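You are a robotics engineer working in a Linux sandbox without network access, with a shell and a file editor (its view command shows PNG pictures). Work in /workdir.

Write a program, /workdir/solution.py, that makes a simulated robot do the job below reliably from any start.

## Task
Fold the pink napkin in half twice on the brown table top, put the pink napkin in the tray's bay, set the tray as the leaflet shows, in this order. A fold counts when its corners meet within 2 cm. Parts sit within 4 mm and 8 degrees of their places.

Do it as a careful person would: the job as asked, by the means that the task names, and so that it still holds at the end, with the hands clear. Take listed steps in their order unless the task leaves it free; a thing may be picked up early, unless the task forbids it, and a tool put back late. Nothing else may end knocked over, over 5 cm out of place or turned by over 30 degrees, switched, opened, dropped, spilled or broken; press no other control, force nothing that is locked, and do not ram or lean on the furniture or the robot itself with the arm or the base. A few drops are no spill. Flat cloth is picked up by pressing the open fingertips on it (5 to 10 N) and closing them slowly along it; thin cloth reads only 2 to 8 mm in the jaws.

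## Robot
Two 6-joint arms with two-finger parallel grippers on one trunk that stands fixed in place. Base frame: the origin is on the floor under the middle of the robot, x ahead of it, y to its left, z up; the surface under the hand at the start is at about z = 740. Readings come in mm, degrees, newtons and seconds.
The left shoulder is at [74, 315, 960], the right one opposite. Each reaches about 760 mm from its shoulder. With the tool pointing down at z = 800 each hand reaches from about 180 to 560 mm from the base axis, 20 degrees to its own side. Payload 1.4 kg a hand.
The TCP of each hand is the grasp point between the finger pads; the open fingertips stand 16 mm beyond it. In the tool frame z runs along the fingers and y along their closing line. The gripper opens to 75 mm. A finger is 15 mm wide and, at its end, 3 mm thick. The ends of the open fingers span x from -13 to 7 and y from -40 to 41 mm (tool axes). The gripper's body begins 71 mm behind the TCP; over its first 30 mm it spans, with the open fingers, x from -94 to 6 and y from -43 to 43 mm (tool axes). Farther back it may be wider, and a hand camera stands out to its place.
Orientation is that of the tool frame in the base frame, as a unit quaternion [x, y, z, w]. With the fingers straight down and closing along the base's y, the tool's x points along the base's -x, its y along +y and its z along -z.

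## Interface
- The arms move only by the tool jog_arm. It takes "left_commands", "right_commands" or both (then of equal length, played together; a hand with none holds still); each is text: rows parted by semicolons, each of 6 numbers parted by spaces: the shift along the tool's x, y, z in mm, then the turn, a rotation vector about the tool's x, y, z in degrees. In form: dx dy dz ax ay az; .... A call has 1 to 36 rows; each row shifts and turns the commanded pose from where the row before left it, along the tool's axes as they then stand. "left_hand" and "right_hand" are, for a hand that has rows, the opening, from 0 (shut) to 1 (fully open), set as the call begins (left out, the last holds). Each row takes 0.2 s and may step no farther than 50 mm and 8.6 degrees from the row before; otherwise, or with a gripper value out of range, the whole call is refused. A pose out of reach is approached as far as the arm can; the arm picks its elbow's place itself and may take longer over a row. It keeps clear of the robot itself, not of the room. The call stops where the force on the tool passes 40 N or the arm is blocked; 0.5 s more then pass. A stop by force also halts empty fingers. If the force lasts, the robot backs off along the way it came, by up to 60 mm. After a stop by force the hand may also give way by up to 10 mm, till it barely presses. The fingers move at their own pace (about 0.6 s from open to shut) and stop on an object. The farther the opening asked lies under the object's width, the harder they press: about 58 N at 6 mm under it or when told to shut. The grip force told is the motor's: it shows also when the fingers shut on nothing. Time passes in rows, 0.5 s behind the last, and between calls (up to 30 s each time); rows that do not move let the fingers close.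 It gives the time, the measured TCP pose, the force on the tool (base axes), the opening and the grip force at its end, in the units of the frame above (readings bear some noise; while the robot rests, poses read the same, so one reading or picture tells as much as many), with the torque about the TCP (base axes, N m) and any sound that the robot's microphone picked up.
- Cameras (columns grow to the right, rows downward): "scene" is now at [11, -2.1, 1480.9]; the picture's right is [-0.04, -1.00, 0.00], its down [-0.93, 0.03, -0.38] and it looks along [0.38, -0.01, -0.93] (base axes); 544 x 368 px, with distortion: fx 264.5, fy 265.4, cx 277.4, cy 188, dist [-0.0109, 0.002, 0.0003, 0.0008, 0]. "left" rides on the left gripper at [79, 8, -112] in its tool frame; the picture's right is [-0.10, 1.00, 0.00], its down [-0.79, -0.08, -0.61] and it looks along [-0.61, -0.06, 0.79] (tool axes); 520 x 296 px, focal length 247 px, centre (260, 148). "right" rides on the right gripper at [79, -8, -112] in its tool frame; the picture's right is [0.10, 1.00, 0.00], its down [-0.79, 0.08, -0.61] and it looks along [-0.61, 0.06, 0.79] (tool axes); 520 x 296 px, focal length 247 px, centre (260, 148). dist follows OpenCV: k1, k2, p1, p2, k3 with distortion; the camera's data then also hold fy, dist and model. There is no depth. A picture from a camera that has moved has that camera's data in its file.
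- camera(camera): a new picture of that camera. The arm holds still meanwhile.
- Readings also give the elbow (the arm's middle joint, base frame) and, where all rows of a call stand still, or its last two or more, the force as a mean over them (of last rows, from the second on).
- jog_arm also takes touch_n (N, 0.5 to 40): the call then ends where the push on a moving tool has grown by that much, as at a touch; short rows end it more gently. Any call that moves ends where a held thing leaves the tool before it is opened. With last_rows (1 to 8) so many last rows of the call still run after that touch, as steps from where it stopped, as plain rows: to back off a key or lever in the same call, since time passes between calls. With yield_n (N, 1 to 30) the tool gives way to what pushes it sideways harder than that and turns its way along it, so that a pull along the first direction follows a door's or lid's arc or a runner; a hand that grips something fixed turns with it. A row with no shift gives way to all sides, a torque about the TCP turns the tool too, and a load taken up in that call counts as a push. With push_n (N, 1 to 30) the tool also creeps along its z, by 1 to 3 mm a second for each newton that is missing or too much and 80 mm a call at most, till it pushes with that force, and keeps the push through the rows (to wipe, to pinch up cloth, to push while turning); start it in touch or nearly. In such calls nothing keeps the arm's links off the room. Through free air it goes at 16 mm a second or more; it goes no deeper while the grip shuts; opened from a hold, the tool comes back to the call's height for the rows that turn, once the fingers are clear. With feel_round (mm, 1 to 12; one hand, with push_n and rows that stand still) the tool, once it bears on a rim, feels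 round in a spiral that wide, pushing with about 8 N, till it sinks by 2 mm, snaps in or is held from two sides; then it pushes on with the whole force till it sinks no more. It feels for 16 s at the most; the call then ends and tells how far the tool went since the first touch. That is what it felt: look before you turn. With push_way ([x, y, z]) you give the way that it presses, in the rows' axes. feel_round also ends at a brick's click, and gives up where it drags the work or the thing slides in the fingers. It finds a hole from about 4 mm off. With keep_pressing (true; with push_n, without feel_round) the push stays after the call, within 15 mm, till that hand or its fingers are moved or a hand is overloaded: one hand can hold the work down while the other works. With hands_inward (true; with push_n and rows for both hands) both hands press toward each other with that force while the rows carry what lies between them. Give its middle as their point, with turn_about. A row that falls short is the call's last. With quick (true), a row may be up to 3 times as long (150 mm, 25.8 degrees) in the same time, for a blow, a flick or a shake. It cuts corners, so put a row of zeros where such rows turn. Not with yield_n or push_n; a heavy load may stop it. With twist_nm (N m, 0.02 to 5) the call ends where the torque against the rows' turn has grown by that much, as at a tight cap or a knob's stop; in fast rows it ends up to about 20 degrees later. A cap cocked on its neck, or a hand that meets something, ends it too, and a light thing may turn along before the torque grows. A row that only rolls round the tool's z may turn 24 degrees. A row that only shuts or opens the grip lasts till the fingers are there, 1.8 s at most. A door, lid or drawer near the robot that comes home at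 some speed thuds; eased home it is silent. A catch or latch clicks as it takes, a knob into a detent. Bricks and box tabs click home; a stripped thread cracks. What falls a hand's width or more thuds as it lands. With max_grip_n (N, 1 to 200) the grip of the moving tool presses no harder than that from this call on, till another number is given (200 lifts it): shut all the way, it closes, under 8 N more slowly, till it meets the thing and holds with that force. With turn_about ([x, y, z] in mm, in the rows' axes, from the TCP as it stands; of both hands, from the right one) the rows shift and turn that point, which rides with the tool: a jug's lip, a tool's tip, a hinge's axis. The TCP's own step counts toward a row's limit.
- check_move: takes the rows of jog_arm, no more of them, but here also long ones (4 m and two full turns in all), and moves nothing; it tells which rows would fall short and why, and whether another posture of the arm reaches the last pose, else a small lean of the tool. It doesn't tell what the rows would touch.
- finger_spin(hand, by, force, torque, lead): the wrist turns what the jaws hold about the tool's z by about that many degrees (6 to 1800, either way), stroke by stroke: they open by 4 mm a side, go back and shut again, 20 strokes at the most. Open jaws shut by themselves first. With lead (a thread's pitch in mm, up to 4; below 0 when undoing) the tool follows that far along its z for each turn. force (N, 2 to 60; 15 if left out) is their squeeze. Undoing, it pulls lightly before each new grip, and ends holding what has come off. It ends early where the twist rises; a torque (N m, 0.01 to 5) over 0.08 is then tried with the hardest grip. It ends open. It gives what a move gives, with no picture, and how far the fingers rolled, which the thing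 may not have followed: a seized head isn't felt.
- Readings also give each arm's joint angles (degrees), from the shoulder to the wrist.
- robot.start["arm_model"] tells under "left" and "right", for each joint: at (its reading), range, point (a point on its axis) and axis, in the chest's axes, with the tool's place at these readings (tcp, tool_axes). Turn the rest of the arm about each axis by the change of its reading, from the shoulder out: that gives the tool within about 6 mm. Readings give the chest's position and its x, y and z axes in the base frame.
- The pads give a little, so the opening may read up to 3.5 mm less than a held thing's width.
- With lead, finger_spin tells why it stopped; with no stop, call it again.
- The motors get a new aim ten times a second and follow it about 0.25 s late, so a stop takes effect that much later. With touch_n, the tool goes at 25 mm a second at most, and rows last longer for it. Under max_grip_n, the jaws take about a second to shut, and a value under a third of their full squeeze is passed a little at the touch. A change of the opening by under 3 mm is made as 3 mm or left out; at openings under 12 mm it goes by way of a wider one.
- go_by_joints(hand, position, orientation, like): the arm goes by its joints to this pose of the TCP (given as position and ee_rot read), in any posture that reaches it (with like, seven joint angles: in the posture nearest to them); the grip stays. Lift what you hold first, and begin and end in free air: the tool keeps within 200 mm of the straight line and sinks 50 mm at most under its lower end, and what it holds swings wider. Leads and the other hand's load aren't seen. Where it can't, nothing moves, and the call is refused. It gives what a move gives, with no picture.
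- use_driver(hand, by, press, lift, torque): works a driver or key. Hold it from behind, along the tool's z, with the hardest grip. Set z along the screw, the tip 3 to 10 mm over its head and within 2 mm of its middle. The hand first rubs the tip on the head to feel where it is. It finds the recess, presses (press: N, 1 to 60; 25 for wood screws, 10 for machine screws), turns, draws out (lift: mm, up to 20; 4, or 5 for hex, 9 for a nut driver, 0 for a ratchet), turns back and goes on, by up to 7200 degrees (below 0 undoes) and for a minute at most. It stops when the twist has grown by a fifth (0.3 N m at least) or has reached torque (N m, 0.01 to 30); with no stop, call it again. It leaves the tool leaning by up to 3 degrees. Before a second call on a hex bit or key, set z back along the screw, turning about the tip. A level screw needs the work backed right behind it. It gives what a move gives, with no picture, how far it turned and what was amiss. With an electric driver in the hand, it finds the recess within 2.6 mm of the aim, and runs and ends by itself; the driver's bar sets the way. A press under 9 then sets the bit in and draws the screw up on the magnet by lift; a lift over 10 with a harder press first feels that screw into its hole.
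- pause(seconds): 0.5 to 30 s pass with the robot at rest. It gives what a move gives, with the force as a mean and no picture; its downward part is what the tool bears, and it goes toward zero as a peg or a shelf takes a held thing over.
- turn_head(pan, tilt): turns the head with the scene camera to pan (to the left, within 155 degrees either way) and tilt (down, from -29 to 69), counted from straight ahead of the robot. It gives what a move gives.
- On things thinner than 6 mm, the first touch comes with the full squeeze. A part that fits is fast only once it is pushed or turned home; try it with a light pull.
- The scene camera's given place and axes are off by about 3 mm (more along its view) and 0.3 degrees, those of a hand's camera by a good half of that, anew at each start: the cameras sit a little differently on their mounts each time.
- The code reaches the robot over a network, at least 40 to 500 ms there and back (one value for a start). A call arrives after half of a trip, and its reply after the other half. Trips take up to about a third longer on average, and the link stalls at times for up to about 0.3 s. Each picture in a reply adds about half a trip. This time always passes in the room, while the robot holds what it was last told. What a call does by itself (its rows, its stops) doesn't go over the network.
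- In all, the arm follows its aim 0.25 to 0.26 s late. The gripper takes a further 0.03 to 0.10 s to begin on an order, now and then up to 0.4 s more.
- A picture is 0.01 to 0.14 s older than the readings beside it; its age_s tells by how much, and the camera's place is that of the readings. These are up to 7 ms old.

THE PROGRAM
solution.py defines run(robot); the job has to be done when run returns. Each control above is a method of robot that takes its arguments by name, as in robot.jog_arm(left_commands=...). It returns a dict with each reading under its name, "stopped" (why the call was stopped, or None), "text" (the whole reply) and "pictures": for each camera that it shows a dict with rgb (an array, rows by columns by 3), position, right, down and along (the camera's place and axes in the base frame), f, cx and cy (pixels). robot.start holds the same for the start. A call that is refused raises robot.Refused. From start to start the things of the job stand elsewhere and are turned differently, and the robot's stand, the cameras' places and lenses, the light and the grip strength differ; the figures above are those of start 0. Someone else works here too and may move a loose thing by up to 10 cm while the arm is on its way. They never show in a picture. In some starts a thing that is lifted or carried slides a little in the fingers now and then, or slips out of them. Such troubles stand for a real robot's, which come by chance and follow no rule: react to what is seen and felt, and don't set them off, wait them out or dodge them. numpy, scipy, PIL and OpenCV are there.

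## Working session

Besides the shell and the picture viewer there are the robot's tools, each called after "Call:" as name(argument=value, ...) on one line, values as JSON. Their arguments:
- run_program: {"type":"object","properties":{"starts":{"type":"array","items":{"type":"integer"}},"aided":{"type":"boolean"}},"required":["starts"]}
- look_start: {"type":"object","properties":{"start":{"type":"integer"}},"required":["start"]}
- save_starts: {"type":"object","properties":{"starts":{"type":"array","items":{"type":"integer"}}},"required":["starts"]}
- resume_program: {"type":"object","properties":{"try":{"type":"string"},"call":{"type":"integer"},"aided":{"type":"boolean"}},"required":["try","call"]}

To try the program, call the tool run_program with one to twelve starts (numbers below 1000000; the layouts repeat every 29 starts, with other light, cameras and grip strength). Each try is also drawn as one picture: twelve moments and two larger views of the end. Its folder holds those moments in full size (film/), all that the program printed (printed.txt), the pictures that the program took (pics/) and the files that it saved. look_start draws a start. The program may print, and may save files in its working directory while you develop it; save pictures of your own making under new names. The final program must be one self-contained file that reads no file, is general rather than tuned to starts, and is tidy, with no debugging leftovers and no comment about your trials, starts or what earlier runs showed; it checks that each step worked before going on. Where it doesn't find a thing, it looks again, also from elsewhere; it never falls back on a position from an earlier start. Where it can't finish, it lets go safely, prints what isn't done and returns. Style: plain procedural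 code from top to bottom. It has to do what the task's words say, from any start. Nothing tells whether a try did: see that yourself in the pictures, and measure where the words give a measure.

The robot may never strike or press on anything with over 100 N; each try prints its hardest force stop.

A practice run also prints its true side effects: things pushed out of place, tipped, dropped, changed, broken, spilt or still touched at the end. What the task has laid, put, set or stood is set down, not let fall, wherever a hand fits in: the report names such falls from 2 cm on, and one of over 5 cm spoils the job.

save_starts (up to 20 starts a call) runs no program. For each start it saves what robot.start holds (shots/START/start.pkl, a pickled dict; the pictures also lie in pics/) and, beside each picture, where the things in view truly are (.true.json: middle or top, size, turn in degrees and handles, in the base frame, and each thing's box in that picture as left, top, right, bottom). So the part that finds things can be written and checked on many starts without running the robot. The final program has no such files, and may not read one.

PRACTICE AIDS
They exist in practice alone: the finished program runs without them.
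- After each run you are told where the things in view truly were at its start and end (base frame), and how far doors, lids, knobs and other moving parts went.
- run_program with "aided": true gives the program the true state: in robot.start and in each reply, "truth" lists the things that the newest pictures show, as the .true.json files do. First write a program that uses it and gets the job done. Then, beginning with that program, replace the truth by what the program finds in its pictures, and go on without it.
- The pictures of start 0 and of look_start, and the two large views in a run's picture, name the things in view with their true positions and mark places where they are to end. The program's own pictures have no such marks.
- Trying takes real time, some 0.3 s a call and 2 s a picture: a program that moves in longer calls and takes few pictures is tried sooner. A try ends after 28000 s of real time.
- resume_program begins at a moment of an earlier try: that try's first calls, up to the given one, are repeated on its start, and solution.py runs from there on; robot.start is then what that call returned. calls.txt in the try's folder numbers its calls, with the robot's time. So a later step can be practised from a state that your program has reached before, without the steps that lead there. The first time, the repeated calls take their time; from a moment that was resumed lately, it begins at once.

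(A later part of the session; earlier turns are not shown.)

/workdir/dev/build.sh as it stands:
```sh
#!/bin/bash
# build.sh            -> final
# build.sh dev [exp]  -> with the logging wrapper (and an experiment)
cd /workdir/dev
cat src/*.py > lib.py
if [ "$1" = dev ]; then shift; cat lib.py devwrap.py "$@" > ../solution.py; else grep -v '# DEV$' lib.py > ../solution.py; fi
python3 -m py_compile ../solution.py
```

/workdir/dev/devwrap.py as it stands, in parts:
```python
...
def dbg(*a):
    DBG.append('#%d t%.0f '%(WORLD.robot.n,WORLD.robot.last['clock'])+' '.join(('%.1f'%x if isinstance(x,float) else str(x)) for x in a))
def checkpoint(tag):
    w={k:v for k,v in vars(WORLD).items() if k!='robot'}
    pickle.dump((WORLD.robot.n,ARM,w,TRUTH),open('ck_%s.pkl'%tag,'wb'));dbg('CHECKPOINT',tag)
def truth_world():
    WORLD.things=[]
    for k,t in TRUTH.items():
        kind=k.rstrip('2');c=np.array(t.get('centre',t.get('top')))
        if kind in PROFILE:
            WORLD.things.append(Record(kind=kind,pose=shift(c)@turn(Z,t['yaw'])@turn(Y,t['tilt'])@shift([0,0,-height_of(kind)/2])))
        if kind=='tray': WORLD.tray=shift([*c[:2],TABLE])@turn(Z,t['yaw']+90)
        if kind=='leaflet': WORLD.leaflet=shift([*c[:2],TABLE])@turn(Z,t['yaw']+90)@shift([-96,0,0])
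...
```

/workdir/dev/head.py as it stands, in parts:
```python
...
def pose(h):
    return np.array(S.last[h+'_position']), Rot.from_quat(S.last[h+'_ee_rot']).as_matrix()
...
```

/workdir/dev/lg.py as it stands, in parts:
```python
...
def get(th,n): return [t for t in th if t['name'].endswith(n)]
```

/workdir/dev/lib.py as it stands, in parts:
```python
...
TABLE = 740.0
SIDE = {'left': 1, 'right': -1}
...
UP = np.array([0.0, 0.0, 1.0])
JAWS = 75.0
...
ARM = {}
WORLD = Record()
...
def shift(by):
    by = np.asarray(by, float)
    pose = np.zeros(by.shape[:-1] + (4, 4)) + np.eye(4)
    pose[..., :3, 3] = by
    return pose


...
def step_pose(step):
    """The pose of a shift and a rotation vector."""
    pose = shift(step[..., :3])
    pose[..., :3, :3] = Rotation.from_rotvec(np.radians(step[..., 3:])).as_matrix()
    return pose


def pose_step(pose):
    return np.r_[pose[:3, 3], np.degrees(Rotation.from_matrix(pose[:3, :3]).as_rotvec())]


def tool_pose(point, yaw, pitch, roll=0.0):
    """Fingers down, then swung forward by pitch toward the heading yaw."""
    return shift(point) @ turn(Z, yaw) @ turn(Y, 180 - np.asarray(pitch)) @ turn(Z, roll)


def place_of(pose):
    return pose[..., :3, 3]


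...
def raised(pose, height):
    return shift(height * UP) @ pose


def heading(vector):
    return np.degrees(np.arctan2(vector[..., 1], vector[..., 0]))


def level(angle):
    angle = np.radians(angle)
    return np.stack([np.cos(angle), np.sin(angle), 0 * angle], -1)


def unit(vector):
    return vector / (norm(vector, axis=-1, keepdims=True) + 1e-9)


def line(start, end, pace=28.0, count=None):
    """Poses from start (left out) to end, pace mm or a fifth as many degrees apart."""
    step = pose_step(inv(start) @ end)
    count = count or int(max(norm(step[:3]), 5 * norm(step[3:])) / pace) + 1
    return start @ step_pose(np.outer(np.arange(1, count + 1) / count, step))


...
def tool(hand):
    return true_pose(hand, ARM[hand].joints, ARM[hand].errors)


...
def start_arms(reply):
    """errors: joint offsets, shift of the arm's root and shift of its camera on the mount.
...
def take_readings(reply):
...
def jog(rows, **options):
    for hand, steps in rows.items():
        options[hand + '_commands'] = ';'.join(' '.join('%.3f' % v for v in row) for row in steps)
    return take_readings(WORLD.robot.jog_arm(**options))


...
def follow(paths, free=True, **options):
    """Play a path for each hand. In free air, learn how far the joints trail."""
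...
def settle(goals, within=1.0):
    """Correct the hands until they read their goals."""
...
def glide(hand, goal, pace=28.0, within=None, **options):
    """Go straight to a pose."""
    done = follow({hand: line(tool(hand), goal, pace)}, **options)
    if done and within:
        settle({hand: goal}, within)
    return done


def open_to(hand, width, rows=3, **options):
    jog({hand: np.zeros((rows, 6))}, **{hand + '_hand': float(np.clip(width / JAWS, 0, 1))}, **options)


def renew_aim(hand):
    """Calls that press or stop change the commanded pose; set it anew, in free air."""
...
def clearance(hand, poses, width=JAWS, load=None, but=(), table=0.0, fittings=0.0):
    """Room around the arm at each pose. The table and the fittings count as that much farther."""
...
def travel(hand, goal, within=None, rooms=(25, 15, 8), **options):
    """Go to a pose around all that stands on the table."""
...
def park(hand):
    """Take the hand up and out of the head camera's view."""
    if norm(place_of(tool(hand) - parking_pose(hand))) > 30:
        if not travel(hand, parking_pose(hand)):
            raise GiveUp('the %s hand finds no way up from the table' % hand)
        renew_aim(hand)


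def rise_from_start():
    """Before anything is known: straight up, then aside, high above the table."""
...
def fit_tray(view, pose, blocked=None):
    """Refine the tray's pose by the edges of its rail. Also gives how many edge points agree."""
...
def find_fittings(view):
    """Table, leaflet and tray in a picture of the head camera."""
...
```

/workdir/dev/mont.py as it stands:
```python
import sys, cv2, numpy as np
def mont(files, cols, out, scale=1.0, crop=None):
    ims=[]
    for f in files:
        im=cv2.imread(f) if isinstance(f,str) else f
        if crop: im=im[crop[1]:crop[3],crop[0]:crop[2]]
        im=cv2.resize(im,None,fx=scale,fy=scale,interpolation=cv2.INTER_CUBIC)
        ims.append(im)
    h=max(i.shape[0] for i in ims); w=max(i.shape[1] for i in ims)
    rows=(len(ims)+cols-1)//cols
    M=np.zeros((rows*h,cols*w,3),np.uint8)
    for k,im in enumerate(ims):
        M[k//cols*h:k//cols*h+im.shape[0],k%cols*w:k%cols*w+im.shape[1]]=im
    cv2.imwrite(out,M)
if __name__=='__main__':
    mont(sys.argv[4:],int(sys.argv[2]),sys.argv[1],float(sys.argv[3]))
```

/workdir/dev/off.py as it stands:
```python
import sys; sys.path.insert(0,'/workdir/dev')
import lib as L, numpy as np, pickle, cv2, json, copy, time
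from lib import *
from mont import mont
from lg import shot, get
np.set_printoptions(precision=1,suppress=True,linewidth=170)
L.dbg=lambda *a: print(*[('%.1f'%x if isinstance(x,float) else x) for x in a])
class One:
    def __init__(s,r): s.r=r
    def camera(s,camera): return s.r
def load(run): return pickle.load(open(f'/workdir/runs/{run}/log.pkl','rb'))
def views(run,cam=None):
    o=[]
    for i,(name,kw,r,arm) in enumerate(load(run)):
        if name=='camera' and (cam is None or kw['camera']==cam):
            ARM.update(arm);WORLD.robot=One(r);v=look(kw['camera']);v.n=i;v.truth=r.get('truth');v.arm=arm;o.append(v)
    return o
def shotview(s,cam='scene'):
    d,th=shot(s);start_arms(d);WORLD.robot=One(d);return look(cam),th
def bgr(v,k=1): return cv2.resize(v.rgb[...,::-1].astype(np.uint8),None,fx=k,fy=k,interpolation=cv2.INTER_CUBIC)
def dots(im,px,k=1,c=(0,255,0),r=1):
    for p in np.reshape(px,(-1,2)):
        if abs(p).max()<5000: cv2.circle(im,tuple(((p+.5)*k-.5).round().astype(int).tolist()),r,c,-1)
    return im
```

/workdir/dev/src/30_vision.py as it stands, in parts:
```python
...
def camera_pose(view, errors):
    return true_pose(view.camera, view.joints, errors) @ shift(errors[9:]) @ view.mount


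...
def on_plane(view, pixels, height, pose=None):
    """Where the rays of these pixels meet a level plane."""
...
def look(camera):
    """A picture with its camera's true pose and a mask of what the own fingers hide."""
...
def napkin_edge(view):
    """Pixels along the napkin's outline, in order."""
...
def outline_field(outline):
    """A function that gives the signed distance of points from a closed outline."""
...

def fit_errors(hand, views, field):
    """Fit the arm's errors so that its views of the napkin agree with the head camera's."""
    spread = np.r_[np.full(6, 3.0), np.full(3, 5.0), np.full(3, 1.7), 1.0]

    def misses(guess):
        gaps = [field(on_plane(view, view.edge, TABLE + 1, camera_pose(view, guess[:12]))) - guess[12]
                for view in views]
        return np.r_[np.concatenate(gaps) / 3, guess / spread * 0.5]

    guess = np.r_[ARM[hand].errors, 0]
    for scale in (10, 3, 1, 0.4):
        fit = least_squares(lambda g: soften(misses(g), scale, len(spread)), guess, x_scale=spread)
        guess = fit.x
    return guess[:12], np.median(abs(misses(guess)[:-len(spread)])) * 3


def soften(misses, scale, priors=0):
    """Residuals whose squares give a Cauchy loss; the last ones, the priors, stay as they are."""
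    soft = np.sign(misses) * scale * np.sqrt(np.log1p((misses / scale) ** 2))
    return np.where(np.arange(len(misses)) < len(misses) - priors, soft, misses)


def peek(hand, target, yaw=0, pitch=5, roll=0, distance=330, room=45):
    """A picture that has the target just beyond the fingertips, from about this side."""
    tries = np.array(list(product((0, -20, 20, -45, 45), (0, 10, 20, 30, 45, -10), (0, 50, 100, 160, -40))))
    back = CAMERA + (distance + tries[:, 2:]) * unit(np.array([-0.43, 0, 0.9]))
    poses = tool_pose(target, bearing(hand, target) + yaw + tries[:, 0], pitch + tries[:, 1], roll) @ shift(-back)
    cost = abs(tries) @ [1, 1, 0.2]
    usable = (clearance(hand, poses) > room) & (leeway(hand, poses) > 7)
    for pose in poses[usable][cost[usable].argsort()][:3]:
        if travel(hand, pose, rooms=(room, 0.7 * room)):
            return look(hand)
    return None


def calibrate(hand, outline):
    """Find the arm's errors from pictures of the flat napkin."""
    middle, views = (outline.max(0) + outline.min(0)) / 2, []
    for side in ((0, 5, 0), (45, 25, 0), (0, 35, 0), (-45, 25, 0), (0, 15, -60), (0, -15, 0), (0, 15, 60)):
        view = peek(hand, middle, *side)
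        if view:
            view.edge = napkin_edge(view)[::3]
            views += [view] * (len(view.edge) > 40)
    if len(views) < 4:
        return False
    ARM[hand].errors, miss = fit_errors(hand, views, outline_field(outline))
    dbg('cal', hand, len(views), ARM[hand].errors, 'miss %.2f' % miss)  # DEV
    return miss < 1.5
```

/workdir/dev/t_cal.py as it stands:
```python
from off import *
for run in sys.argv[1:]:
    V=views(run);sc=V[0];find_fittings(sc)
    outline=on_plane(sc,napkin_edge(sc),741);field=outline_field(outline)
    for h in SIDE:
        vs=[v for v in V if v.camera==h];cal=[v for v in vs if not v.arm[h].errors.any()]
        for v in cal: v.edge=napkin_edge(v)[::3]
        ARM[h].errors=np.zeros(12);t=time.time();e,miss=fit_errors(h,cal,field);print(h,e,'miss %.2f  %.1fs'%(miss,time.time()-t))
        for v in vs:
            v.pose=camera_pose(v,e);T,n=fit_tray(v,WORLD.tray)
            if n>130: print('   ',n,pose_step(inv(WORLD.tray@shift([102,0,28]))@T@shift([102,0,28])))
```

```bash
cd /workdir/dev && python3 cal2.py | grep -E "otw|otc |otcw" | cut -c1-230; cat > t_cal2.py <<'E'
from off import *
def fit2(hand, views, outline, K=40, sig=1.0, rootsig=5.):
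    field=outline_field(outline);mid=outline.mean(0)
    spread = np.r_[np.full(6, 3.0), np.full(3, rootsig), np.full(3, 1.7), 1.0, 5,5,1,.5,.5,.5, np.full(K,sig)]
    kn=np.arange(K)*360/K
    def misses(g):
        o=[]
        for v in views:
            P=on_plane(v, v.edge, TABLE + 1, camera_pose(v, g[:12]));d=P-mid
            rng=norm(P-place_of(v.pose),axis=1);w=300*(v.pose[2,3]-TABLE)/rng**2
            Q=P.copy();Q[:,:2]+=g[13:15]+d[:,:2]@np.array([[g[16]/100,np.radians(g[15])+g[18]/100],[-np.radians(g[15])+g[18]/100,g[17]/100]])
            o.append((field(Q)-g[12]-np.interp(heading(d),kn,g[19:],period=360))*w)
        return np.r_[np.concatenate(o)/3, g / spread * 0.4]
    g = np.zeros(len(spread))
    for scale in (10, 3, 1, 0.3):
        g = least_squares(lambda g: soften(misses(g), scale, len(spread)), g, x_scale=spread,ftol=1e-4).x
    return g, np.median(abs(misses(g)[:-len(spread)])) * 3
for run in sys.argv[1:]:
    V=views(run);sc=V[0];find_fittings(sc);tr=get(sc.truth,'tray')[0]['centre'];T0=shift([*tr[:2],740])
    outline=on_plane(sc,napkin_edge(sc),741)
    for h in SIDE:
        vs=[v for v in V if v.camera==h];cal=[v for v in vs if not v.arm[h].errors.any()]
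        for v in cal: v.edge=napkin_edge(v)[::3]
        t=time.time();g,miss=fit2(h,cal,outline,rootsig=3);e=g[:12];print(h,e,g[12:19],'miss %.2f  %.1fs'%(miss,time.time()-t))
        for v in vs:
            v.pose=camera_pose(v,e);T,n=fit_tray(v,T0)
            if n>130: print('   ',n,pose_step(inv(T0@shift([102,0,28]))@T@shift([102,0,28])))
E
python3 t_cal2.py 012_start4 012_start19
```

```text
7 r 22 otw res [0.3 0.7 0.6 0.1 0.1 0.1] off [ 0.5 -0.1 -0.2  1.4  2.2 -1.9] t [-2.2  0.7  3. ] w [ 2.9  4.1 -2.5]
7 r 22 otc res [0.4 0.5 0.7 0.1 0.2 0.1] off [ 0.9  1.  -0.4  1.4  2.2 -1.5] t [-2.1  0.8  4.6] c [-0.04 -0.15  0.42 -0.16 -0.05]
7 r 22 otcw res [0.3 0.6 0.6 0.1 0.1 0.1] off [ 0.5  0.2 -0.1  1.5  2.2 -1.9] t [-2.1  0.7  3.8] c [-0.01 -0.12  0.41 -0.05 -0.03] w [ 1.6  3.9 -2. ]
7 l 6 otc res [0.4 1.5 1.1 0.2 0.1 0.2] off [-0.2  2.7 -2.9  2.3  1.5 -7. ] t [-3.1  3.   4.3] c [ 0.02 -0.16  3.19 -0.   -0.  ]
11 r 16 otw res [0.4 0.6 0.3 0.1 0.1 0.1] off [-0.3 -0.4  0.9 -1.7 -1.4 -0.5] t [-1.9 -0.9 -0.6] w [-4.5 -2.6  1.9]
11 r 16 otc res [0.5 0.7 0.3 0.1 0.2 0.1] off [-0.7 -1.8  1.8 -1.6 -1.5 -0.8] t [-1.3 -0.9 -2. ] c [ 0.08 -0.04  0.08  0.39 -0.01]
11 r 16 otcw res [0.5 0.6 0.4 0.1 0.1 0.2] off [-0.4 -0.9  1.  -1.2 -1.4 -0.5] t [-1.9 -0.7 -0.7] c [ 0.04 -0.11  0.49 -0.33 -0.01] w [-4.6 -2.4 -1.1]
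11 l 10 otc res [1.7 1.3 0.4 0.3 0.4 0.2] off [ 1.  -2.3  6.3 -5.2  0.1  6.1] t [ -3.5  -0.5 -13.1] c [ 0.11 -0.44 -1.58  0.56 -0.01]
3 r 22 otw res [0.4 0.7 0.3 0.2 0.2 0.1] off [-0.6 -0.4  0.6 -1.8 -1.6  1.5] t [-1.9  0.3 -2.7] w [-4.9 -3.1 -0.4]
3 r 22 otc res [0.7 0.8 0.5 0.2 0.3 0.1] off [-1.  -1.9  1.7 -2.  -1.6  1.1] t [-1.5  0.1 -3.1] c [ 0.1  -0.01  0.38  0.51  0.05]
3 r 22 otcw res [0.5 0.8 0.4 0.2 0.1 0.1] off [-0.5 -0.5  0.3 -1.6 -1.6  1.5] t [-1.7  0.2 -1.9] c [ 0.02 -0.01  0.4  -0.64  0.01] w [-5.7 -3.7 -1.3]
3 l 10 otc res [0.6 1.1 0.7 0.1 0.2 0.1] off [-0.5  0.4 -0.5  1.7  0.9 -1. ] t [-0.9  0.3  1.8] c [0.01 0.09 0.53 0.55 0.01]
22 l 6 otc res [1.2 1.1 1.5 0.2 0.1 0.3] off [ 0.9  0.   3.3 -4.   1.2  3.4] t [-4.4  0.7 -9.1] c [ 0.   -0.13 -0.32 -0.64  0.03]
fittings 306.0 leaf [760.  -2.  -6.] 0.74 tray [ 498.  -329.9   -0.1] 0.21 258
left [ 1.3 -0.6  0.5 -2.6  1.  -0.2  0.3 -1.5 -0.4 -0.7 -0.1  1.1] [-2.  -6.9  7.3  0.7 -0.  -0.4  0.3] miss 0.35  10.1s
    157 [ -0.8 -10.6   0.4  -0.    0.3  -1.2]
    268 [  0.1 -10.5  -0.7   0.    0.4  -1.4]
    147 [ -0.1 -11.6  -0.9   0.1   0.2  -1.1]
right [-0.5 -0.1 -0.1  3.2 -0.4 -1.8  1.2  1.5 -7.8 -2.   0.5  0.6] [-2.5  6.6 -4.5  0.5  0.  -0.3 -0.1] miss 0.40  5.1s
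    278 [-9.1 -2.8 -3.5  0.1  0.1 -0.9]
    203 [-7.9 -4.3 -4.3  0.   0.4 -0.7]
fittings 182.0 leaf [ 684. -238.    0.] 0.74 tray [ 393.9 -427.8   -0.9] 0.18 301
left [-0.8  0.7  0.5  1.9 -0.6 -5.4  2.  -4.   1.4 -3.6  4.  -1.2] [-2.7  0.3 -0.5  0.5 -0.  -0.4  0.1] miss 0.40  7.9s
    151 [-7.6 -3.1 -1.3 -0.1  0.  -0.7]
    258 [-7.3 -2.3 -1.1 -0.2  0.1 -0.7]
    274 [-8.2 -4.4 -2.2 -0.3  0.2 -0.8]
right [-0.7 -0.7  1.7  1.6 -0.3 -1.3  3.1  0.  -3.2 -4.2 -0.6 -0.4] [-1.2  2.6  2.3  0.6 -0.2 -0.2 -0. ] miss 0.32  5.4s
    187 [-11.4  -7.1  -2.2   0.3   0.3  -0.7]
    205 [-11.7  -6.3   1.5  -0.5   0.1  -0.5]
```

```bash
cd /workdir/dev && python3 - <<'E'
p='src/30_vision.py';s=open(p).read()
a=s.index("def fit_errors");b=s.index("def soften")
s=s[:a]+'''def fit_errors(hand, views, outline):
    """Fit the arm's errors so that its views of the napkin agree with the head camera's.

    The head camera's outline is coarse, so it may swell as a whole and at each of some knots.
    """
    field, middle, knots = outline_field(outline), outline.mean(0), np.arange(0, 360, 12)
    spread = np.r_[np.full(6, 3.0), 6, 6, 4, np.full(3, 1.7), 2.0, np.full(len(knots), 0.8)]

    def misses(guess):
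        gaps = []
        for view in views:
            points = on_plane(view, view.edge, TABLE + 1.5, camera_pose(view, guess[:12]))
            swell = guess[12] + np.interp(heading(points - middle), knots, guess[13:], period=360)
            sharpness = 100 * (view.pose[2, 3] - TABLE) / ((points - place_of(view.pose)) ** 2).sum(1)
            gaps.append((field(points) - swell) * sharpness)
        return np.r_[np.concatenate(gaps), 0.4 * guess / spread]

    guess = np.zeros(len(spread))
    for scale in (10, 3, 1, 0.3):
        guess = least_squares(lambda g: soften(misses(g), scale, len(spread)), guess,
                              x_scale=spread, ftol=1e-3, max_nfev=25).x
    return guess[:12], 3 * np.median(abs(misses(guess)[:-len(spread)]))


'''+s[b:]
s=s.replace("fit_errors(hand, views, outline_field(outline))","fit_errors(hand, views, outline)")
s=s.replace("[-0.43, 0, 0.9]","[-0.52, 0, 0.85]").replace("distance=330","distance=360").replace("just beyond the fingertips","between the fingertips")
open(p,'w').write(s)
E
cat > src/40_napkin.py <<'E'

# ---------------------------------------------------------------- the napkin

def napkin_outline(view, height=TABLE + 2):
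    return on_plane(view, napkin_edge(view), height)


def corners_of(outline):
    """Near left, near right, far right and far left corner of a roughly square outline."""
    yaw = (cv2.minAreaRect(outline[:, :2].astype(np.float32))[2] + 45) % 90 - 45
    return outline[(outline @ level(yaw + np.array([135, -135, -45, 45])).T).argmax(0)]


def tip_pose(point, yaw, pitch, roll=0.0):
    """The tool pose whose fingertips touch down at this point."""
    pose = tool_pose(point, yaw, pitch, roll)
    lean = (UP @ pose[..., :3, :3])[..., :1]
    return pose @ shift(-np.array([-1.5, 0, 16]) + np.clip(lean / 0.1, -1, 1) * [7.5, 0, 0])


def press_down(hand, force, rows, **options):
    """Press straight down with this force. The commanded pose sinks by what that takes."""
    arm, before = ARM[hand], tool(hand)
    way = (-UP @ arm.aim[:3, :3]).round(4).tolist()
    reply = jog({hand: np.zeros((rows, 6))}, push_n=force, push_way=way, **options)
    arm.aim = raised(arm.aim, tool(hand)[2, 3] - before[2, 3])
    return reply


def pinch(hand, pose, opening, force=7):
    """Pinch up the cloth under this pose and lift it a little."""
    arm = ARM[hand]
    open_to(hand, opening)
    if not travel(hand, raised(pose, 25)):
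        return False
    glide(hand, raised(pose, 6), pace=10, within=1.5)
    press_down(hand, force, 10)
    dbg('pressed', pose_step(inv(pose) @ tool(hand)), arm.force)  # DEV
    for _ in range(4):
        press_down(hand, force, 12, **{hand + '_hand': 0.0})
        if arm.squeeze > 20:
            break
    dbg('closed', pose_step(inv(pose) @ tool(hand)), arm.width, arm.squeeze)  # DEV
    arm.aim = raised(arm.aim, -force / 0.7)
    follow({hand: line(tool(hand), raised(pose, 10), 4)}, free=False)
    renew_aim(hand)
    dbg('lifted', pose_step(inv(pose) @ tool(hand)), arm.width, arm.squeeze)  # DEV
    return 0.6 < arm.width < 12


def arc(start, end, height, bulge, count=26):
    """Poses from start to end along half an ellipse."""
    angle = np.linspace(0, np.pi, count + 1)[1:]
    share = (1 - np.cos(angle)) / 2
    poses = start @ step_pose(np.outer(share, pose_step(inv(start) @ end)))
    return shift(np.outer(np.sin(angle), height * UP + bulge)) @ poses

E
cat >> devwrap.py <<'E'
LAYOUT={(603,378):0,(278,215):1,(583,229):2,(562,297):3,(503,307):4,(424,164):5,(528,261):6,(493,328):7,(749,272):8,(621,155):9,(356,279):10,(326,409):11,(502,239):12,(342,347):13,(661,153):14,(300,249):15,(758,259):16,(437,183):17,(525,255):18,(363,192):19,(657,259):20,(432,391):21,(733,363):22,(296,235):23,(618,318):24,(591,390):25,(444,197):26,(335,436):27,(672,304):28}
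def layout():
    c=TRUTH['bottle']['centre'][:2];return LAYOUT[min(LAYOUT,key=lambda k:norm(np.subtract(k,c)))]
def nap(tag=''):
    t=TRUTH['napkin'];c=np.array(t['own_corners']);dbg(tag,'NAP',c.astype(int).tolist(),'top',t['top_z'],'open',t['lies_open']);return c
def prologue(robot,survey=True):
    start_arms(robot.start)
    rise_from_start()
    take_readings(robot.turn_head(pan=0,tilt=60))
    v=look('scene');truth_world();find_fittings(v)
    outline=on_plane(v,napkin_edge(v),TABLE+1.5)
    calibrate('left',outline)
    ty=WORLD.tray[1,3];tx=WORLD.tray[0,3]
    for tg,p in (([tx-80,ty+680,780],-10),([tx+170,ty+680,780],0)):
        if survey: peek('left',np.array(tg),0,p,0,400)
    park('left')
    calibrate('right',outline)
    park('right')
    checkpoint('cal')
E
cat > x2.py <<'E'
def fold1(P):
    C=corners_of(napkin_outline(look('scene')));T=nap('start');dbg('seen',C[:,:2].round().tolist())
    fwd=unit(C[2]+C[3]-C[0]-C[1]);lft=np.cross(UP,fwd);yaw=heading(fwd);w=P['w'];b=w/2+P['b']
    for hand,k in (('left',0),('right',1)):
        s=SIDE[hand]
        for attempt in range(3):
            v=look('scene') if attempt else None
            g=tip_pose(C[k]+P['a']*fwd-s*b*lft,yaw,P['p0'])
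            dbg('clear',clearance(hand,g[None],w,table=30))
            open_to(hand,w)
            travel(hand,raised(g,60)@shift([0,0,-20]));v=look(hand);o=napkin_outline(v);o=o[norm(o-C[k],axis=1)<70]
            if len(o): c=o[(o@(s*lft-fwd)).argmax()];dbg('corner',c,C[k]);C[k]=c
            g=tip_pose(C[k]+P['a']*fwd-s*b*lft,yaw,P['p0'])
            ok=pinch(hand,g,w);look(hand);nap('pinch')
            if ok: break
        else: return
        if hand=='left': glide(hand,shift(-14*lft)@tool(hand))
    near=min(tool(h)[0,3] for h in SIDE);D=np.clip(C[2:,0].max()-max(WORLD.table_front+215,530),0,max(0,near-(300 if P['p0']>0 else 215)))
    dbg('drag',D)
    if D>5: follow({h:line(tool(h),shift([-D,0,5])@tool(h),8) for h in SIDE})
    F=corners_of(napkin_outline(look('scene')));nap('dragged');dbg('seen',F[:,:2].round().tolist())
    lft=unit(F[3]-F[2]);fwd=np.cross(lft,UP);yaw=heading(fwd);paths={}
    for hand,k in (('left',3),('right',2)):
        s=SIDE[hand]
        for p1 in range(P['p1'],50,5):
            e=tip_pose(F[k]-P['a']*fwd-s*b*lft+4*UP,yaw,p1);o=shift(P['over']*fwd+P['oz']*UP)@e
            path=np.concatenate([arc(tool(hand),o,P['H'],-s*8*lft),line(o,e,count=5)])
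            c=clearance(hand,path,3,table=30)
            if c.min()>5: break
        dbg(hand,'p1',p1,'clear',c.min());paths[hand]=path
    follow(paths);settle({h:paths[h][-1] for h in SIDE},2);look('left');look('right');nap('placed')
    jog({h:np.zeros((4,6)) for h in SIDE},left_hand=w/JAWS,right_hand=w/JAWS)
    follow({h:line(tool(h),raised(tool(h),50)@shift([0,0,-20]),8) for h in SIDE});look('left');look('right')
    park('left');park('right');look('scene');T=nap('fold1')
    dbg('RESULT',sorted(norm(T[i,:2]-T[j,:2]).round() for i in range(4) for j in range(i))[:2],P)
    checkpoint('fold1')
def body(robot):
    prologue(robot)
    P=dict(w=26,a=7,b=5,p0=30,p1=10,over=0,oz=0,H=110)
    P.update({18:{},20:dict(p0=0,p1=0,a=9),24:dict(p0=45,p1=10),21:dict(p0=15,over=18,oz=8)}[layout()])
    fold1(P)
E
./build.sh dev x2.py; sed -i 's/fit_errors(h,cal,field)/fit_errors(h,cal,outline)/' t_cal.py; python3 t_cal.py 012_start4 012_start19
```

```text
fittings 306.0 leaf [760.  -2.  -6.] 0.74 tray [ 498.  -329.9   -0.1] 0.21 258
left [  0.5  -0.6   0.5  -2.6   1.   -0.2 -11.3  -1.3  -0.6  -1.5  -0.2   2.7] miss 0.38  2.0s
    154 [ 1.1  2.3 -0.7 -0.2  0.3 -0.4]
    274 [ 0.6 -1.5 -2.2 -0.1  0.2 -0.4]
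    150 [ 1.2  1.4 -2.3 -0.   0.1 -0.1]
right [-0.3 -0.1 -0.2  3.3 -0.3 -2.   8.7 -5.1 -8.3 -2.7  0.5  1.9] miss 0.42  2.1s
    275 [ 1.6 -0.5 -3.   0.2  0.2 -0.2]
    199 [ 2.8 -4.3 -4.9 -0.1  0.3 -0.1]
fittings 182.0 leaf [ 684. -238.    0.] 0.74 tray [ 393.9 -427.8   -0.9] 0.18 301
left [-1.2  0.9  0.3  2.1 -0.6 -5.4 -0.3 -7.7  2.  -4.4  4.   0.1] miss 0.42  1.4s
    150 [ 0.4  2.9 -1.9  0.1  0.2  0.5]
    260 [ 1.5  2.1 -2.4 -0.   0.2  0.5]
    271 [ 0.3  0.9 -3.3 -0.1  0.4  0.5]
right [-0.1 -0.6  1.6  1.6 -0.3 -1.3  7.5 -0.7 -3.2 -4.9 -0.5  0.8] miss 0.35  1.1s
    191 [ 0.7  1.4 -2.1  0.4  0.4  0.9]
    204 [ 1.3  1.1  1.  -0.4  0.2  1.1]
```

Call:
run_program(starts=[18,20,24,21], aided=true)

```text
start 18: the program ran to its end; ended at 268 s after 139 calls; force stops 0; side effects: none; picture: runs/013_start18/film.png
truly, at the start (base frame, mm): pink napkin middle [504.0, -4.0, 740.0], its own corners [[334.0, 160.0, 741.0], [343.0, -164.0, 741.0], [665.0, -160.0, 743.0], [657.0, 162.0, 741.0]], 100% lying open; brown table top top [690.0, 0.0, 740.0], turned -90.0 degrees; tray's bay top [465.0, -325.0, 748.0], turned -90.0 degrees; toasting flute middle [492.0, 503.0, 799.0], turned -123.0 degrees; copper bottle sleeve middle [349.0, 332.0, 762.0], turned 101.0 degrees; slim vase middle [482.0, 371.0, 782.0], turned 116.0 degrees; toasting flute middle [739.0, 267.0, 799.0], turned -48.0 degrees; small sparkling wine bottle middle [525.0, 255.0, 832.0], turned 67.0 degrees; silk rose middle [614.0, 385.0, 749.0], turned 126.0 degrees; oak toast tray middle [500.0, -325.0, 754.0], turned -90.0 degrees; rose block middle [604.0, 431.0, 761.0], turned -120.0 degrees
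truly, at the end (base frame, mm): pink napkin middle [571.0, -31.0, 743.0], its own corners [[597.0, 123.0, 743.0], [602.0, -176.0, 743.0], [619.0, -189.0, 741.0], [615.0, 134.0, 741.0]], 46% lying open; brown table top top [690.0, 0.0, 740.0], turned -90.0 degrees; tray's bay top [462.0, -332.0, 748.0], turned -90.0 degrees; toasting flute middle [492.0, 503.0, 799.0], turned -123.0 degrees; copper bottle sleeve middle [349.0, 332.0, 762.0], turned 101.0 degrees; slim vase middle [482.0, 371.0, 782.0], turned 116.0 degrees; toasting flute middle [739.0, 267.0, 799.0], turned -48.0 degrees; small sparkling wine bottle middle [525.0, 255.0, 832.0], turned 67.0 degrees; silk rose middle [614.0, 385.0, 749.0], turned 126.0 degrees; oak toast tray middle [497.0, -332.0, 754.0], turned -90.0 degrees

start 20: the program ran to its end; ended at 207 s after 101 calls; force stops 0; side effects: toast napkin is still touched; picture: runs/013_start20/film.png
truly, at the start (base frame, mm): pink napkin middle [507.0, 47.0, 740.0], its own corners [[335.0, 209.0, 741.0], [347.0, -114.0, 741.0], [669.0, -108.0, 742.0], [659.0, 214.0, 741.0]], 100% lying open; brown table top top [640.0, 50.0, 740.0], turned -90.0 degrees; tray's bay top [415.0, -275.0, 748.0], turned -90.0 degrees; toasting flute middle [548.0, 333.0, 799.0], turned 32.0 degrees; copper bottle sleeve middle [320.0, 359.0, 762.0], turned 152.0 degrees; slim vase middle [305.0, 267.0, 782.0], turned 170.0 degrees; toasting flute middle [582.0, 415.0, 799.0], turned -24.0 degrees; small sparkling wine bottle middle [657.0, 259.0, 832.0], turned 19.0 degrees; silk rose middle [396.0, 414.0, 749.0], turned 11.0 degrees; rose block middle [460.0, 435.0, 761.0], turned -90.0 degrees; oak toast tray middle [450.0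, -275.0, 754.0], turned -90.0 degrees
truly, at the end (base frame, mm): pink napkin middle [491.0, 68.0, 741.0], its own corners [[339.0, 174.0, 744.0], [328.0, -77.0, 741.0], [648.0, -89.0, 742.0], [638.0, 234.0, 741.0]], 97% lying open; brown table top top [640.0, 50.0, 740.0], turned -90.0 degrees; tray's bay top [415.0, -275.0, 748.0], turned -90.0 degrees; toasting flute middle [548.0, 333.0, 799.0], turned 32.0 degrees; copper bottle sleeve middle [320.0, 359.0, 762.0], turned 152.0 degrees; slim vase middle [305.0, 267.0, 782.0], turned 170.0 degrees; toasting flute middle [582.0, 415.0, 799.0], turned -24.0 degrees; small sparkling wine bottle middle [657.0, 259.0, 832.0], turned 19.0 degrees; silk rose middle [396.0, 414.0, 749.0], turned 11.0 degrees; oak toast tray middle [450.0, -275.0, 754.0], turned -90.0 degrees; rose block middle [460.0, 435.0, 761.0], turned -90.0 degrees; leaflet middle [770.0, -62.0, 873.0], turned -93.0 degrees

start 24: the program ran to its end; ended at 170 s after 86 calls; force stops 0; side effects: toast napkin is still touched; picture: runs/013_start24/film.png
truly, at the start (base frame, mm): pink napkin middle [532.0, -49.0, 740.0], its own corners [[367.0, 120.0, 741.0], [366.0, -203.0, 741.0], [688.0, -210.0, 744.0], [690.0, 112.0, 741.0]], 100% lying open; brown table top top [640.0, -50.0, 740.0], turned -90.0 degrees; tray's bay top [415.0, -375.0, 748.0], turned -90.0 degrees; toasting flute middle [425.0, 430.0, 799.0], turned 76.0 degrees; copper bottle sleeve middle [329.0, 192.0, 762.0], turned -61.0 degrees; slim vase middle [639.0, 226.0, 782.0], turned -89.0 degrees; toasting flute middle [423.0, 184.0, 799.0], turned 94.0 degrees; small sparkling wine bottle middle [618.0, 318.0, 832.0], turned -68.0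 degrees; silk rose middle [305.0, 357.0, 749.0], turned 65.0 degrees; rose block middle [460.0, 335.0, 761.0], turned -90.0 degrees; oak toast tray middle [450.0, -375.0, 754.0], turned -90.0 degrees
truly, at the end (base frame, mm): pink napkin middle [533.0, -48.0, 741.0], its own corners [[384.0, 114.0, 741.0], [364.0, -199.0, 741.0], [686.0, -211.0, 744.0], [690.0, 112.0, 741.0]], 100% lying open; brown table top top [640.0, -50.0, 740.0], turned -90.0 degrees; tray's bay top [415.0, -375.0, 748.0], turned -90.0 degrees; copper bottle sleeve middle [329.0, 192.0, 762.0], turned -61.0 degrees; slim vase middle [639.0, 226.0, 782.0], turned -89.0 degrees; toasting flute middle [423.0, 184.0, 799.0], turned 94.0 degrees; small sparkling wine bottle middle [618.0, 318.0, 832.0], turned -68.0 degrees; silk rose middle [305.0, 357.0, 749.0], turned 65.0 degrees; oak toast tray middle [450.0, -375.0, 754.0], turned -90.0 degrees

start 21: the program ran to its end; ended at 217 s after 114 calls; force stops 0; side effects: none; picture: runs/013_start21/film.png
truly, at the start (base frame, mm): pink napkin middle [533.0, -9.0, 740.0], its own corners [[370.0, 162.0, 741.0], [365.0, -162.0, 741.0], [687.0, -172.0, 743.0], [693.0, 150.0, 741.0]], 100% lying open; brown table top top [690.0, 0.0, 740.0], turned -90.0 degrees; tray's bay top [465.0, -325.0, 748.0], turned -90.0 degrees; toasting flute middle [594.0, 264.0, 799.0], turned -78.0 degrees; copper bottle sleeve middle [510.0, 268.0, 762.0], turned -69.0 degrees; slim vase middle [505.0, 510.0, 782.0], turned -66.0 degrees; toasting flute middle [742.0, 350.0, 799.0], turned -63.0 degrees; small sparkling wine bottle middle [432.0, 391.0, 832.0], turned 82.0 degrees; silk rose middle [397.0, 270.0, 749.0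], turned -180.0 degrees; rose block middle [510.0, 385.0, 761.0], turned -90.0 degrees; oak toast tray middle [500.0, -325.0, 754.0], turned -90.0 degrees
truly, at the end (base frame, mm): pink napkin middle [585.0, 13.0, 743.0], its own corners [[598.0, 176.0, 741.0], [603.0, -122.0, 742.0], [613.0, -150.0, 741.0], [611.0, 172.0, 741.0]], 47% lying open; brown table top top [690.0, 0.0, 740.0], turned -90.0 degrees; tray's bay top [453.0, -354.0, 748.0], turned -92.0 degrees; toasting flute middle [594.0, 264.0, 799.0], turned -78.0 degrees; copper bottle sleeve middle [510.0, 268.0, 762.0], turned -69.0 degrees; slim vase middle [505.0, 510.0, 782.0], turned -66.0 degrees; toasting flute middle [742.0, 350.0, 799.0], turned -63.0 degrees; small sparkling wine bottle middle [432.0, 391.0, 832.0], turned 82.0 degrees; silk rose middle [397.0, 270.0, 749.0], turned -180.0 degrees; rose block middle [510.0, 385.0, 761.0], turned -90.0 degrees; oak toast tray middle [488.0, -356.0, 754.0], turned -92.0 degrees
```

```bash
cd /workdir; for s in 18 20 24 21; do echo == $s; cut -c1-190 runs/013_start$s/dbg.txt | grep -v fittings; done
```

```text
== 18
#19 t40 cal left 7 [ 0.1 -1.   1.  -1.9  0.7 -0.3 -8.3  1.8 -3.1 -3.6  2.5  3.1] miss 0.49
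#39 t83 cal right 7 [ 0.5 -0.3  0.7 -1.7  1.6 -0.8 -5.6  2.3 -0.7 -5.9 -1.3  1.9] miss 0.43
#41 t93 CHECKPOINT cal
#42 t93 start NAP [[334, 160, 741], [343, -164, 741], [665, -160, 743], [657, 162, 741]] top 743.0 open 1.0
#42 t93 seen [[337.0, 160.0], [340.0, -156.0], [663.0, -155.0], [658.0, 157.0]]
#42 t93 clear [25.2]
#45 t99 corner [334.9 163.1 742. ] [336.8 160.  742. ]
#53 t113 pressed [-7.2 -4.6  8.   0.7 -2.6 -0.6] [-2.2  0.5  8.1]
#54 t121 closed [-10.   -4.8   9.5   0.7  -3.3  -0.8] 0.0 22.4
#56 t124 lifted [-1.4  0.3 -2.4 -0.1 -0.2 -0.3] 0.0 22.4
#57 t124 pinch NAP [[338, 154, 741], [343, -163, 741], [665, -160, 743], [656, 162, 741]] top 743.0 open 1.0
#58 t124 clear [25.2]
#61 t128 corner [339.1 157.9 742. ] [334.9 163.1 742. ]
#69 t142 pressed [-7.9 -5.3  7.9  1.3 -2.5 -0.8] [-1.6  0.5  6.2]
#70 t146 closed [-12.8  -6.1  11.3   1.4  -4.   -1.3] 0.0 44.5
#72 t149 lifted [-3.2  0.3 -0.5 -0.1 -0.3 -0.3] 0.0 45.1
#73 t149 pinch NAP [[343, 145, 741], [343, -163, 741], [665, -160, 743], [656, 162, 741]] top 748.0 open 1.0
#74 t149 clear [27.3]
#77 t154 corner [343.9 148.9 742. ] [339.1 157.9 742. ]
#82 t163 pressed [-5.  -4.6  6.1  0.8 -1.6 -0.8] [-2.7  0.7  7.7]
#83 t167 closed [-8.4 -6.8  8.3  1.3 -2.7 -1.2] 1.7 40.1
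#85 t170 lifted [-4.3 -1.1 -1.8  0.1 -0.2  0.2] 1.7 40.9
#86 t170 pinch NAP [[341, 127, 747], [342, -163, 741], [664, -159, 743], [654, 164, 741]] top 755.0 open 1.0
#87 t172 clear [27.5]
#90 t178 corner [ 342.8 -163.6  742. ] [ 340.3 -156.2  742. ]
#97 t190 pressed [-5.9  3.9  7.1 -0.8 -2.7  0.7] [-2.   0.4  6.6]
#98 t198 closed [-9.5  5.1  9.5 -1.  -3.7  1. ] 0.0 21.3
#100 t201 lifted [-6.   1.3 -2.1 -0.2 -0.8  0.2] 0.0 21.6
#101 t201 pinch NAP [[341, 112, 748], [346, -157, 741], [665, -157, 743], [648, 165, 741]] top 755.0 open 1.0
#102 t201 clear [20.8]
#105 t206 corner [ 347.8 -156.8  742. ] [ 342.8 -163.6  742. ]
#115 t221 pressed [-5.   3.2  6.8 -0.7 -1.5  0.4] [-1.7 -1.7  7.6]
#116 t225 closed [-8.7  6.1  8.8 -1.1 -2.8  0.6] 1.3 58.1
#118 t228 lifted [-7.  -0.4 -6.4 -0.  -0.6  0.2] 1.1 58.0
#119 t228 pinch NAP [[341, 111, 748], [356, -149, 743], [666, -157, 743], [645, 164, 741]] top 763.0 open 1.0
#119 t228 drag 50.1
#121 t231 dragged NAP [[301, 112, 751], [314, -151, 747], [623, -167, 743], [610, 155, 741]] top 768.0 open 1.0
#121 t231 seen [[315.0, 88.0], [314.0, -117.0], [620.0, -165.0], [609.0, 153.0]]
#121 t231 left p1 45 clear -3.0
#121 t231 right p1 45 clear -0.3
#130 t246 placed NAP [[589, 123, 742], [606, -155, 743], [622, -168, 742], [606, 155, 741]] top 759.0 open 0.5
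#139 t267 fold1 NAP [[597, 123, 743], [602, -176, 743], [619, -189, 741], [615, 134, 741]] top 759.0 open 0.5
#139 t267 RESULT [np.float64(21.0), np.float64(21.0)] {'w': 26, 'a': 7, 'b': 5, 'p0': 30, 'p1': 10, 'over': 0, 'oz': 0, 'H': 110}
#139 t267 CHECKPOINT fold1
== 20
#19 t38 cal left 6 [-0.2  0.2  0.8 -1.9 -0.5  4.  -1.4  0.5  5.2 -3.2  0.7 -0.1] miss 0.39
#39 t79 cal right 7 [-0.2 -0.3  1.4  0.2 -0.4 -2.2  7.7 -3.2  1.3 -4.5 -0.9  5. ] miss 0.60
#41 t88 CHECKPOINT cal
#42 t88 start NAP [[335, 209, 741], [347, -114, 741], [669, -108, 742], [659, 214, 741]] top 742.0 open 1.0
#42 t88 seen [[339.0, 206.0], [347.0, -114.0], [664.0, -110.0], [656.0, 209.0]]
#42 t88 clear [32.]
#51 t103 pressed [-2.2  0.9  0.7  0.2 -0.5  0. ] [-0.5  0.5  7.2]
#52 t107 closed [-2.  -0.5 -0.9  0.7 -0.4  0. ] 6.2 33.4
#54 t109 lifted [-2.4 -1.2 -6.8  0.3 -0.5 -0.1] 1.6 53.0
#55 t109 pinch NAP [[338, 188, 743], [325, -75, 741], [647, -89, 742], [639, 235, 741]] top 756.0 open 1.0
#56 t111 clear [24.6]
#59 t116 corner [324.  -81.1 742. ] [ 347.4 -113.9  742. ]
#63 t124 pressed [-0.2 -0.2  0.8  0.3 -0.2  0.3] [ 0.1 -0.5  7.2]
#67 t141 closed [-0.6  2.4  1.  -0.4 -0.1  0.3] 0.0 18.5
#68 t142 STOPPED stopped in row 4 (right hand): the held thing left the tool; the commanded pose is now the measured one {}
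#69 t143 lifted [ 0.  -0.6 -6.6  0.2  0.   0.1] 0.0 18.5
#70 t143 pinch NAP [[339, 174, 744], [326, -77, 741], [647, -89, 742], [639, 235, 741]] top 763.0 open 1.0
#71 t143 clear [32.]
#74 t147 corner [325.6 -82.1 742. ] [324.  -81.1 742. ]
#78 t155 pressed [ 0.3  0.2  0.8  0.1  0.  -0.3] [-0.9  0.   7.1]
#82 t172 closed [ 0.1  2.8  1.2 -0.3  0.  -0.4] 0.0 18.6
#84 t174 lifted [-0.3 -0.4 -7.8  0.   0.   0.1] 0.0 18.8
#85 t174 pinch NAP [[339, 174, 744], [327, -80, 741], [647, -89, 742], [639, 234, 741]] top 763.0 open 1.0
#86 t174 clear [32.]
#89 t178 corner [327.2 -85.9 742. ] [325.6 -82.1 742. ]
#94 t187 pressed [-0.1  1.4  0.9 -0.3 -0.2 -0.3] [-0.8 -2.5  7.3]
#98 t204 closed [-0.4  3.   1.2 -0.7  0.1 -0.7] 0.0 19.3
#100 t206 lifted [-0.6  1.4 -7.2 -0.4  0.  -0.2] 0.0 19.2
#101 t206 pinch NAP [[339, 174, 744], [328, -77, 741], [648, -89, 742], [638, 234, 741]] top 762.0 open 1.0
== 24
#19 t35 cal left 7 [-0.1 -0.3  1.5  1.1  1.6 -2.9  7.1 -5.   1.5 -4.6 -1.2  3.6] miss 0.44
#39 t77 cal right 7 [ -0.1  -0.5   0.1  -3.5  -0.   -1.2 -14.    2.4  -3.7  -4.1   0.6   2.7] miss 0.38
#41 t86 CHECKPOINT cal
#42 t86 start NAP [[367, 120, 741], [366, -203, 741], [688, -210, 744], [690, 112, 741]] top 744.0 open 1.0
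#42 t86 seen [[365.0, 119.0], [364.0, -200.0], [692.0, -208.0], [691.0, 111.0]]
#42 t86 clear [25.3]
#45 t93 corner [368.1 123.1 742. ] [364.5 118.6 742. ]
#55 t107 pressed [-8.7 -9.   8.3  1.8 -3.7 -2. ] [-1.2  0.3  6.1]
#56 t111 closed [-12.3 -12.9  13.8   2.4  -5.7  -3. ] 0.0 39.4
#58 t115 lifted [-7.5 -5.2  6.1  0.8 -2.5 -1.1] 0.0 39.0
#59 t115 pinch NAP [[373, 104, 741], [366, -202, 741], [688, -210, 744], [688, 112, 741]] top 753.0 open 1.0
#60 t115 clear [20.8]
#63 t119 corner [376.5 114.1 742. ] [368.1 123.1 742. ]
#67 t126 pressed [-7.5 -7.5  8.1  1.1 -3.  -1.4] [-1.2  0.6  6.5]
#68 t134 closed [-12.1 -10.5  14.3   1.6  -4.9  -2.2] 0.0 25.8
#70 t137 lifted [-4.5  1.   2.6 -0.3 -1.3 -0.9] 0.0 25.3
#71 t137 pinch NAP [[380, 107, 741], [366, -202, 741], [688, -210, 744], [688, 112, 741]] top 747.0 open 1.0
#72 t137 clear [29.1]
#75 t141 corner [380.4 121.6 742. ] [376.5 114.1 742. ]
#79 t149 pressed [-7.7 -6.7  8.2  1.3 -3.2 -1.2] [-2.3  1.8  6. ]
#83 t166 closed [-14.1 -12.3  16.8   2.2  -5.8  -2.8] 1.7 1.7
#85 t170 lifted [-5.3 -2.4  3.5  0.4 -1.4 -0.9] 0.0 39.1
#86 t170 pinch NAP [[384, 114, 741], [364, -199, 741], [686, -211, 744], [690, 112, 741]] top 749.0 open 1.0
== 21
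#19 t36 cal left 7 [-1.6 -0.3  0.9  3.4 -1.3  0.9 11.7 -6.4 -1.4 -3.1  2.5  3.1] miss 0.48
#39 t76 cal right 7 [ 0.5 -0.8  1.1 -1.8  2.3 -1.8 -2.2  3.2 -1.2 -0.1 -2.4 -0.2] miss 0.39
#41 t83 CHECKPOINT cal
#42 t83 start NAP [[370, 162, 741], [365, -162, 741], [687, -172, 743], [693, 150, 741]] top 743.0 open 1.0
#42 t83 seen [[376.0, 159.0], [369.0, -165.0], [693.0, -172.0], [698.0, 149.0]]
#42 t83 clear [32.]
#45 t89 corner [370.7 159.7 742. ] [376.1 159.4 742. ]
#49 t96 pressed [ 2.6  0.1  1.  -0.1  0.4 -0.1] [-0.7  1.   7.2]
#50 t104 closed [-0.6 -1.7  2.   0.4 -0.4 -0.2] 0.0 27.2
#52 t106 lifted [ -3.9  -0.3 -13.7   0.3  -0.4  -0. ] 0.0 27.5
#53 t106 pinch NAP [[374, 156, 741], [363, -159, 741], [685, -172, 743], [693, 151, 741]] top 743.0 open 1.0
#54 t106 clear [32.]
#57 t111 corner [375.7 154.6 742. ] [370.7 159.7 742. ]
#62 t119 pressed [ 2.1  1.   1.2 -0.6  0.5  0.3] [-2.1  1.6  7.4]
#63 t127 closed [-3.3 -2.9  2.5  0.3 -0.5  0.4] 7.0 29.6
#65 t130 lifted [-2.1  0.  -6.4  0.2 -0.3  0.2] 1.5 58.2
#66 t130 pinch NAP [[375, 139, 745], [353, -136, 741], [674, -164, 743], [688, 159, 741]] top 752.0 open 1.0
#67 t131 clear [24.7]
#70 t136 corner [ 354.7 -139.   742. ] [ 369.  -164.9  742. ]
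#74 t144 pressed [-0.1  0.5  2.7  0.  -0.5  0. ] [-1.4 -1.2  8.4]
#78 t161 closed [-2.3  1.9  3.  -0.1 -0.8 -0.2] 0.0 10.1
#80 t163 lifted [ -1.    0.1 -10.2  -0.1   0.5   0. ] 0.0 10.0
#81 t163 pinch NAP [[376, 126, 744], [356, -137, 741], [674, -164, 743], [686, 159, 741]] top 755.0 open 1.0
#82 t163 clear [32.]
#85 t167 corner [ 356.9 -139.4  742. ] [ 354.7 -139.   742. ]
#90 t176 pressed [-1.7  1.6  2.8 -0.3 -0.8  0.3] [-1.3 -1.4  6.8]
#91 t180 closed [-4.9  4.4  4.  -0.8 -1.6  0.5] 1.7 58.5
#93 t182 lifted [-0.6  0.5 -1.8 -0.1 -0.2  0.4] 1.8 58.2
#94 t182 pinch NAP [[376, 125, 744], [356, -127, 741], [656, -178, 742], [684, 144, 741]] top 761.0 open 1.0
#94 t182 drag 66.1
#96 t185 dragged NAP [[309, 128, 749], [291, -128, 745], [590, -185, 742], [622, 136, 741]] top 766.0 open 1.0
#96 t185 seen [[318.0, 134.0], [309.0, -123.0], [595.0, -187.0], [624.0, 136.0]]
#96 t185 left p1 25 clear 21.3
#96 t185 right p1 20 clear 5.0
#105 t199 placed NAP [[603, 106, 742], [579, -163, 742], [593, -188, 741], [619, 133, 741]] top 762.0 open 0.5
#114 t217 fold1 NAP [[598, 176, 741], [603, -122, 742], [613, -150, 741], [611, 172, 741]] top 759.0 open 0.5
#114 t217 RESULT [np.float64(14.0), np.float64(30.0)] {'w': 26, 'a': 7, 'b': 5, 'p0': 15, 'p1': 10, 'over': 18, 'oz': 8, 'H': 110}
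#114 t217 CHECKPOINT fold1
```

```bash
cd /workdir/dev && python3 - <<'E'
from off import *
ims=[]
for run,ns in (('013_start20',(55,59,70,74)),('013_start21',(45,53,66,94,96,104,105,108,109,114)),('013_start18',(129,130,133,134,139))):
    for v in views(run):
        if v.n in ns:
            im=bgr(v)[:296,:520].copy();cv2.putText(im,f'{run[-2:]} #{v.n} {v.camera}',(5,285),0,.6,(0,255,255),2);ims.append(im)
mont(ims,4,'/tmp/m.png',.92)
E
```

```text
(no output)
```

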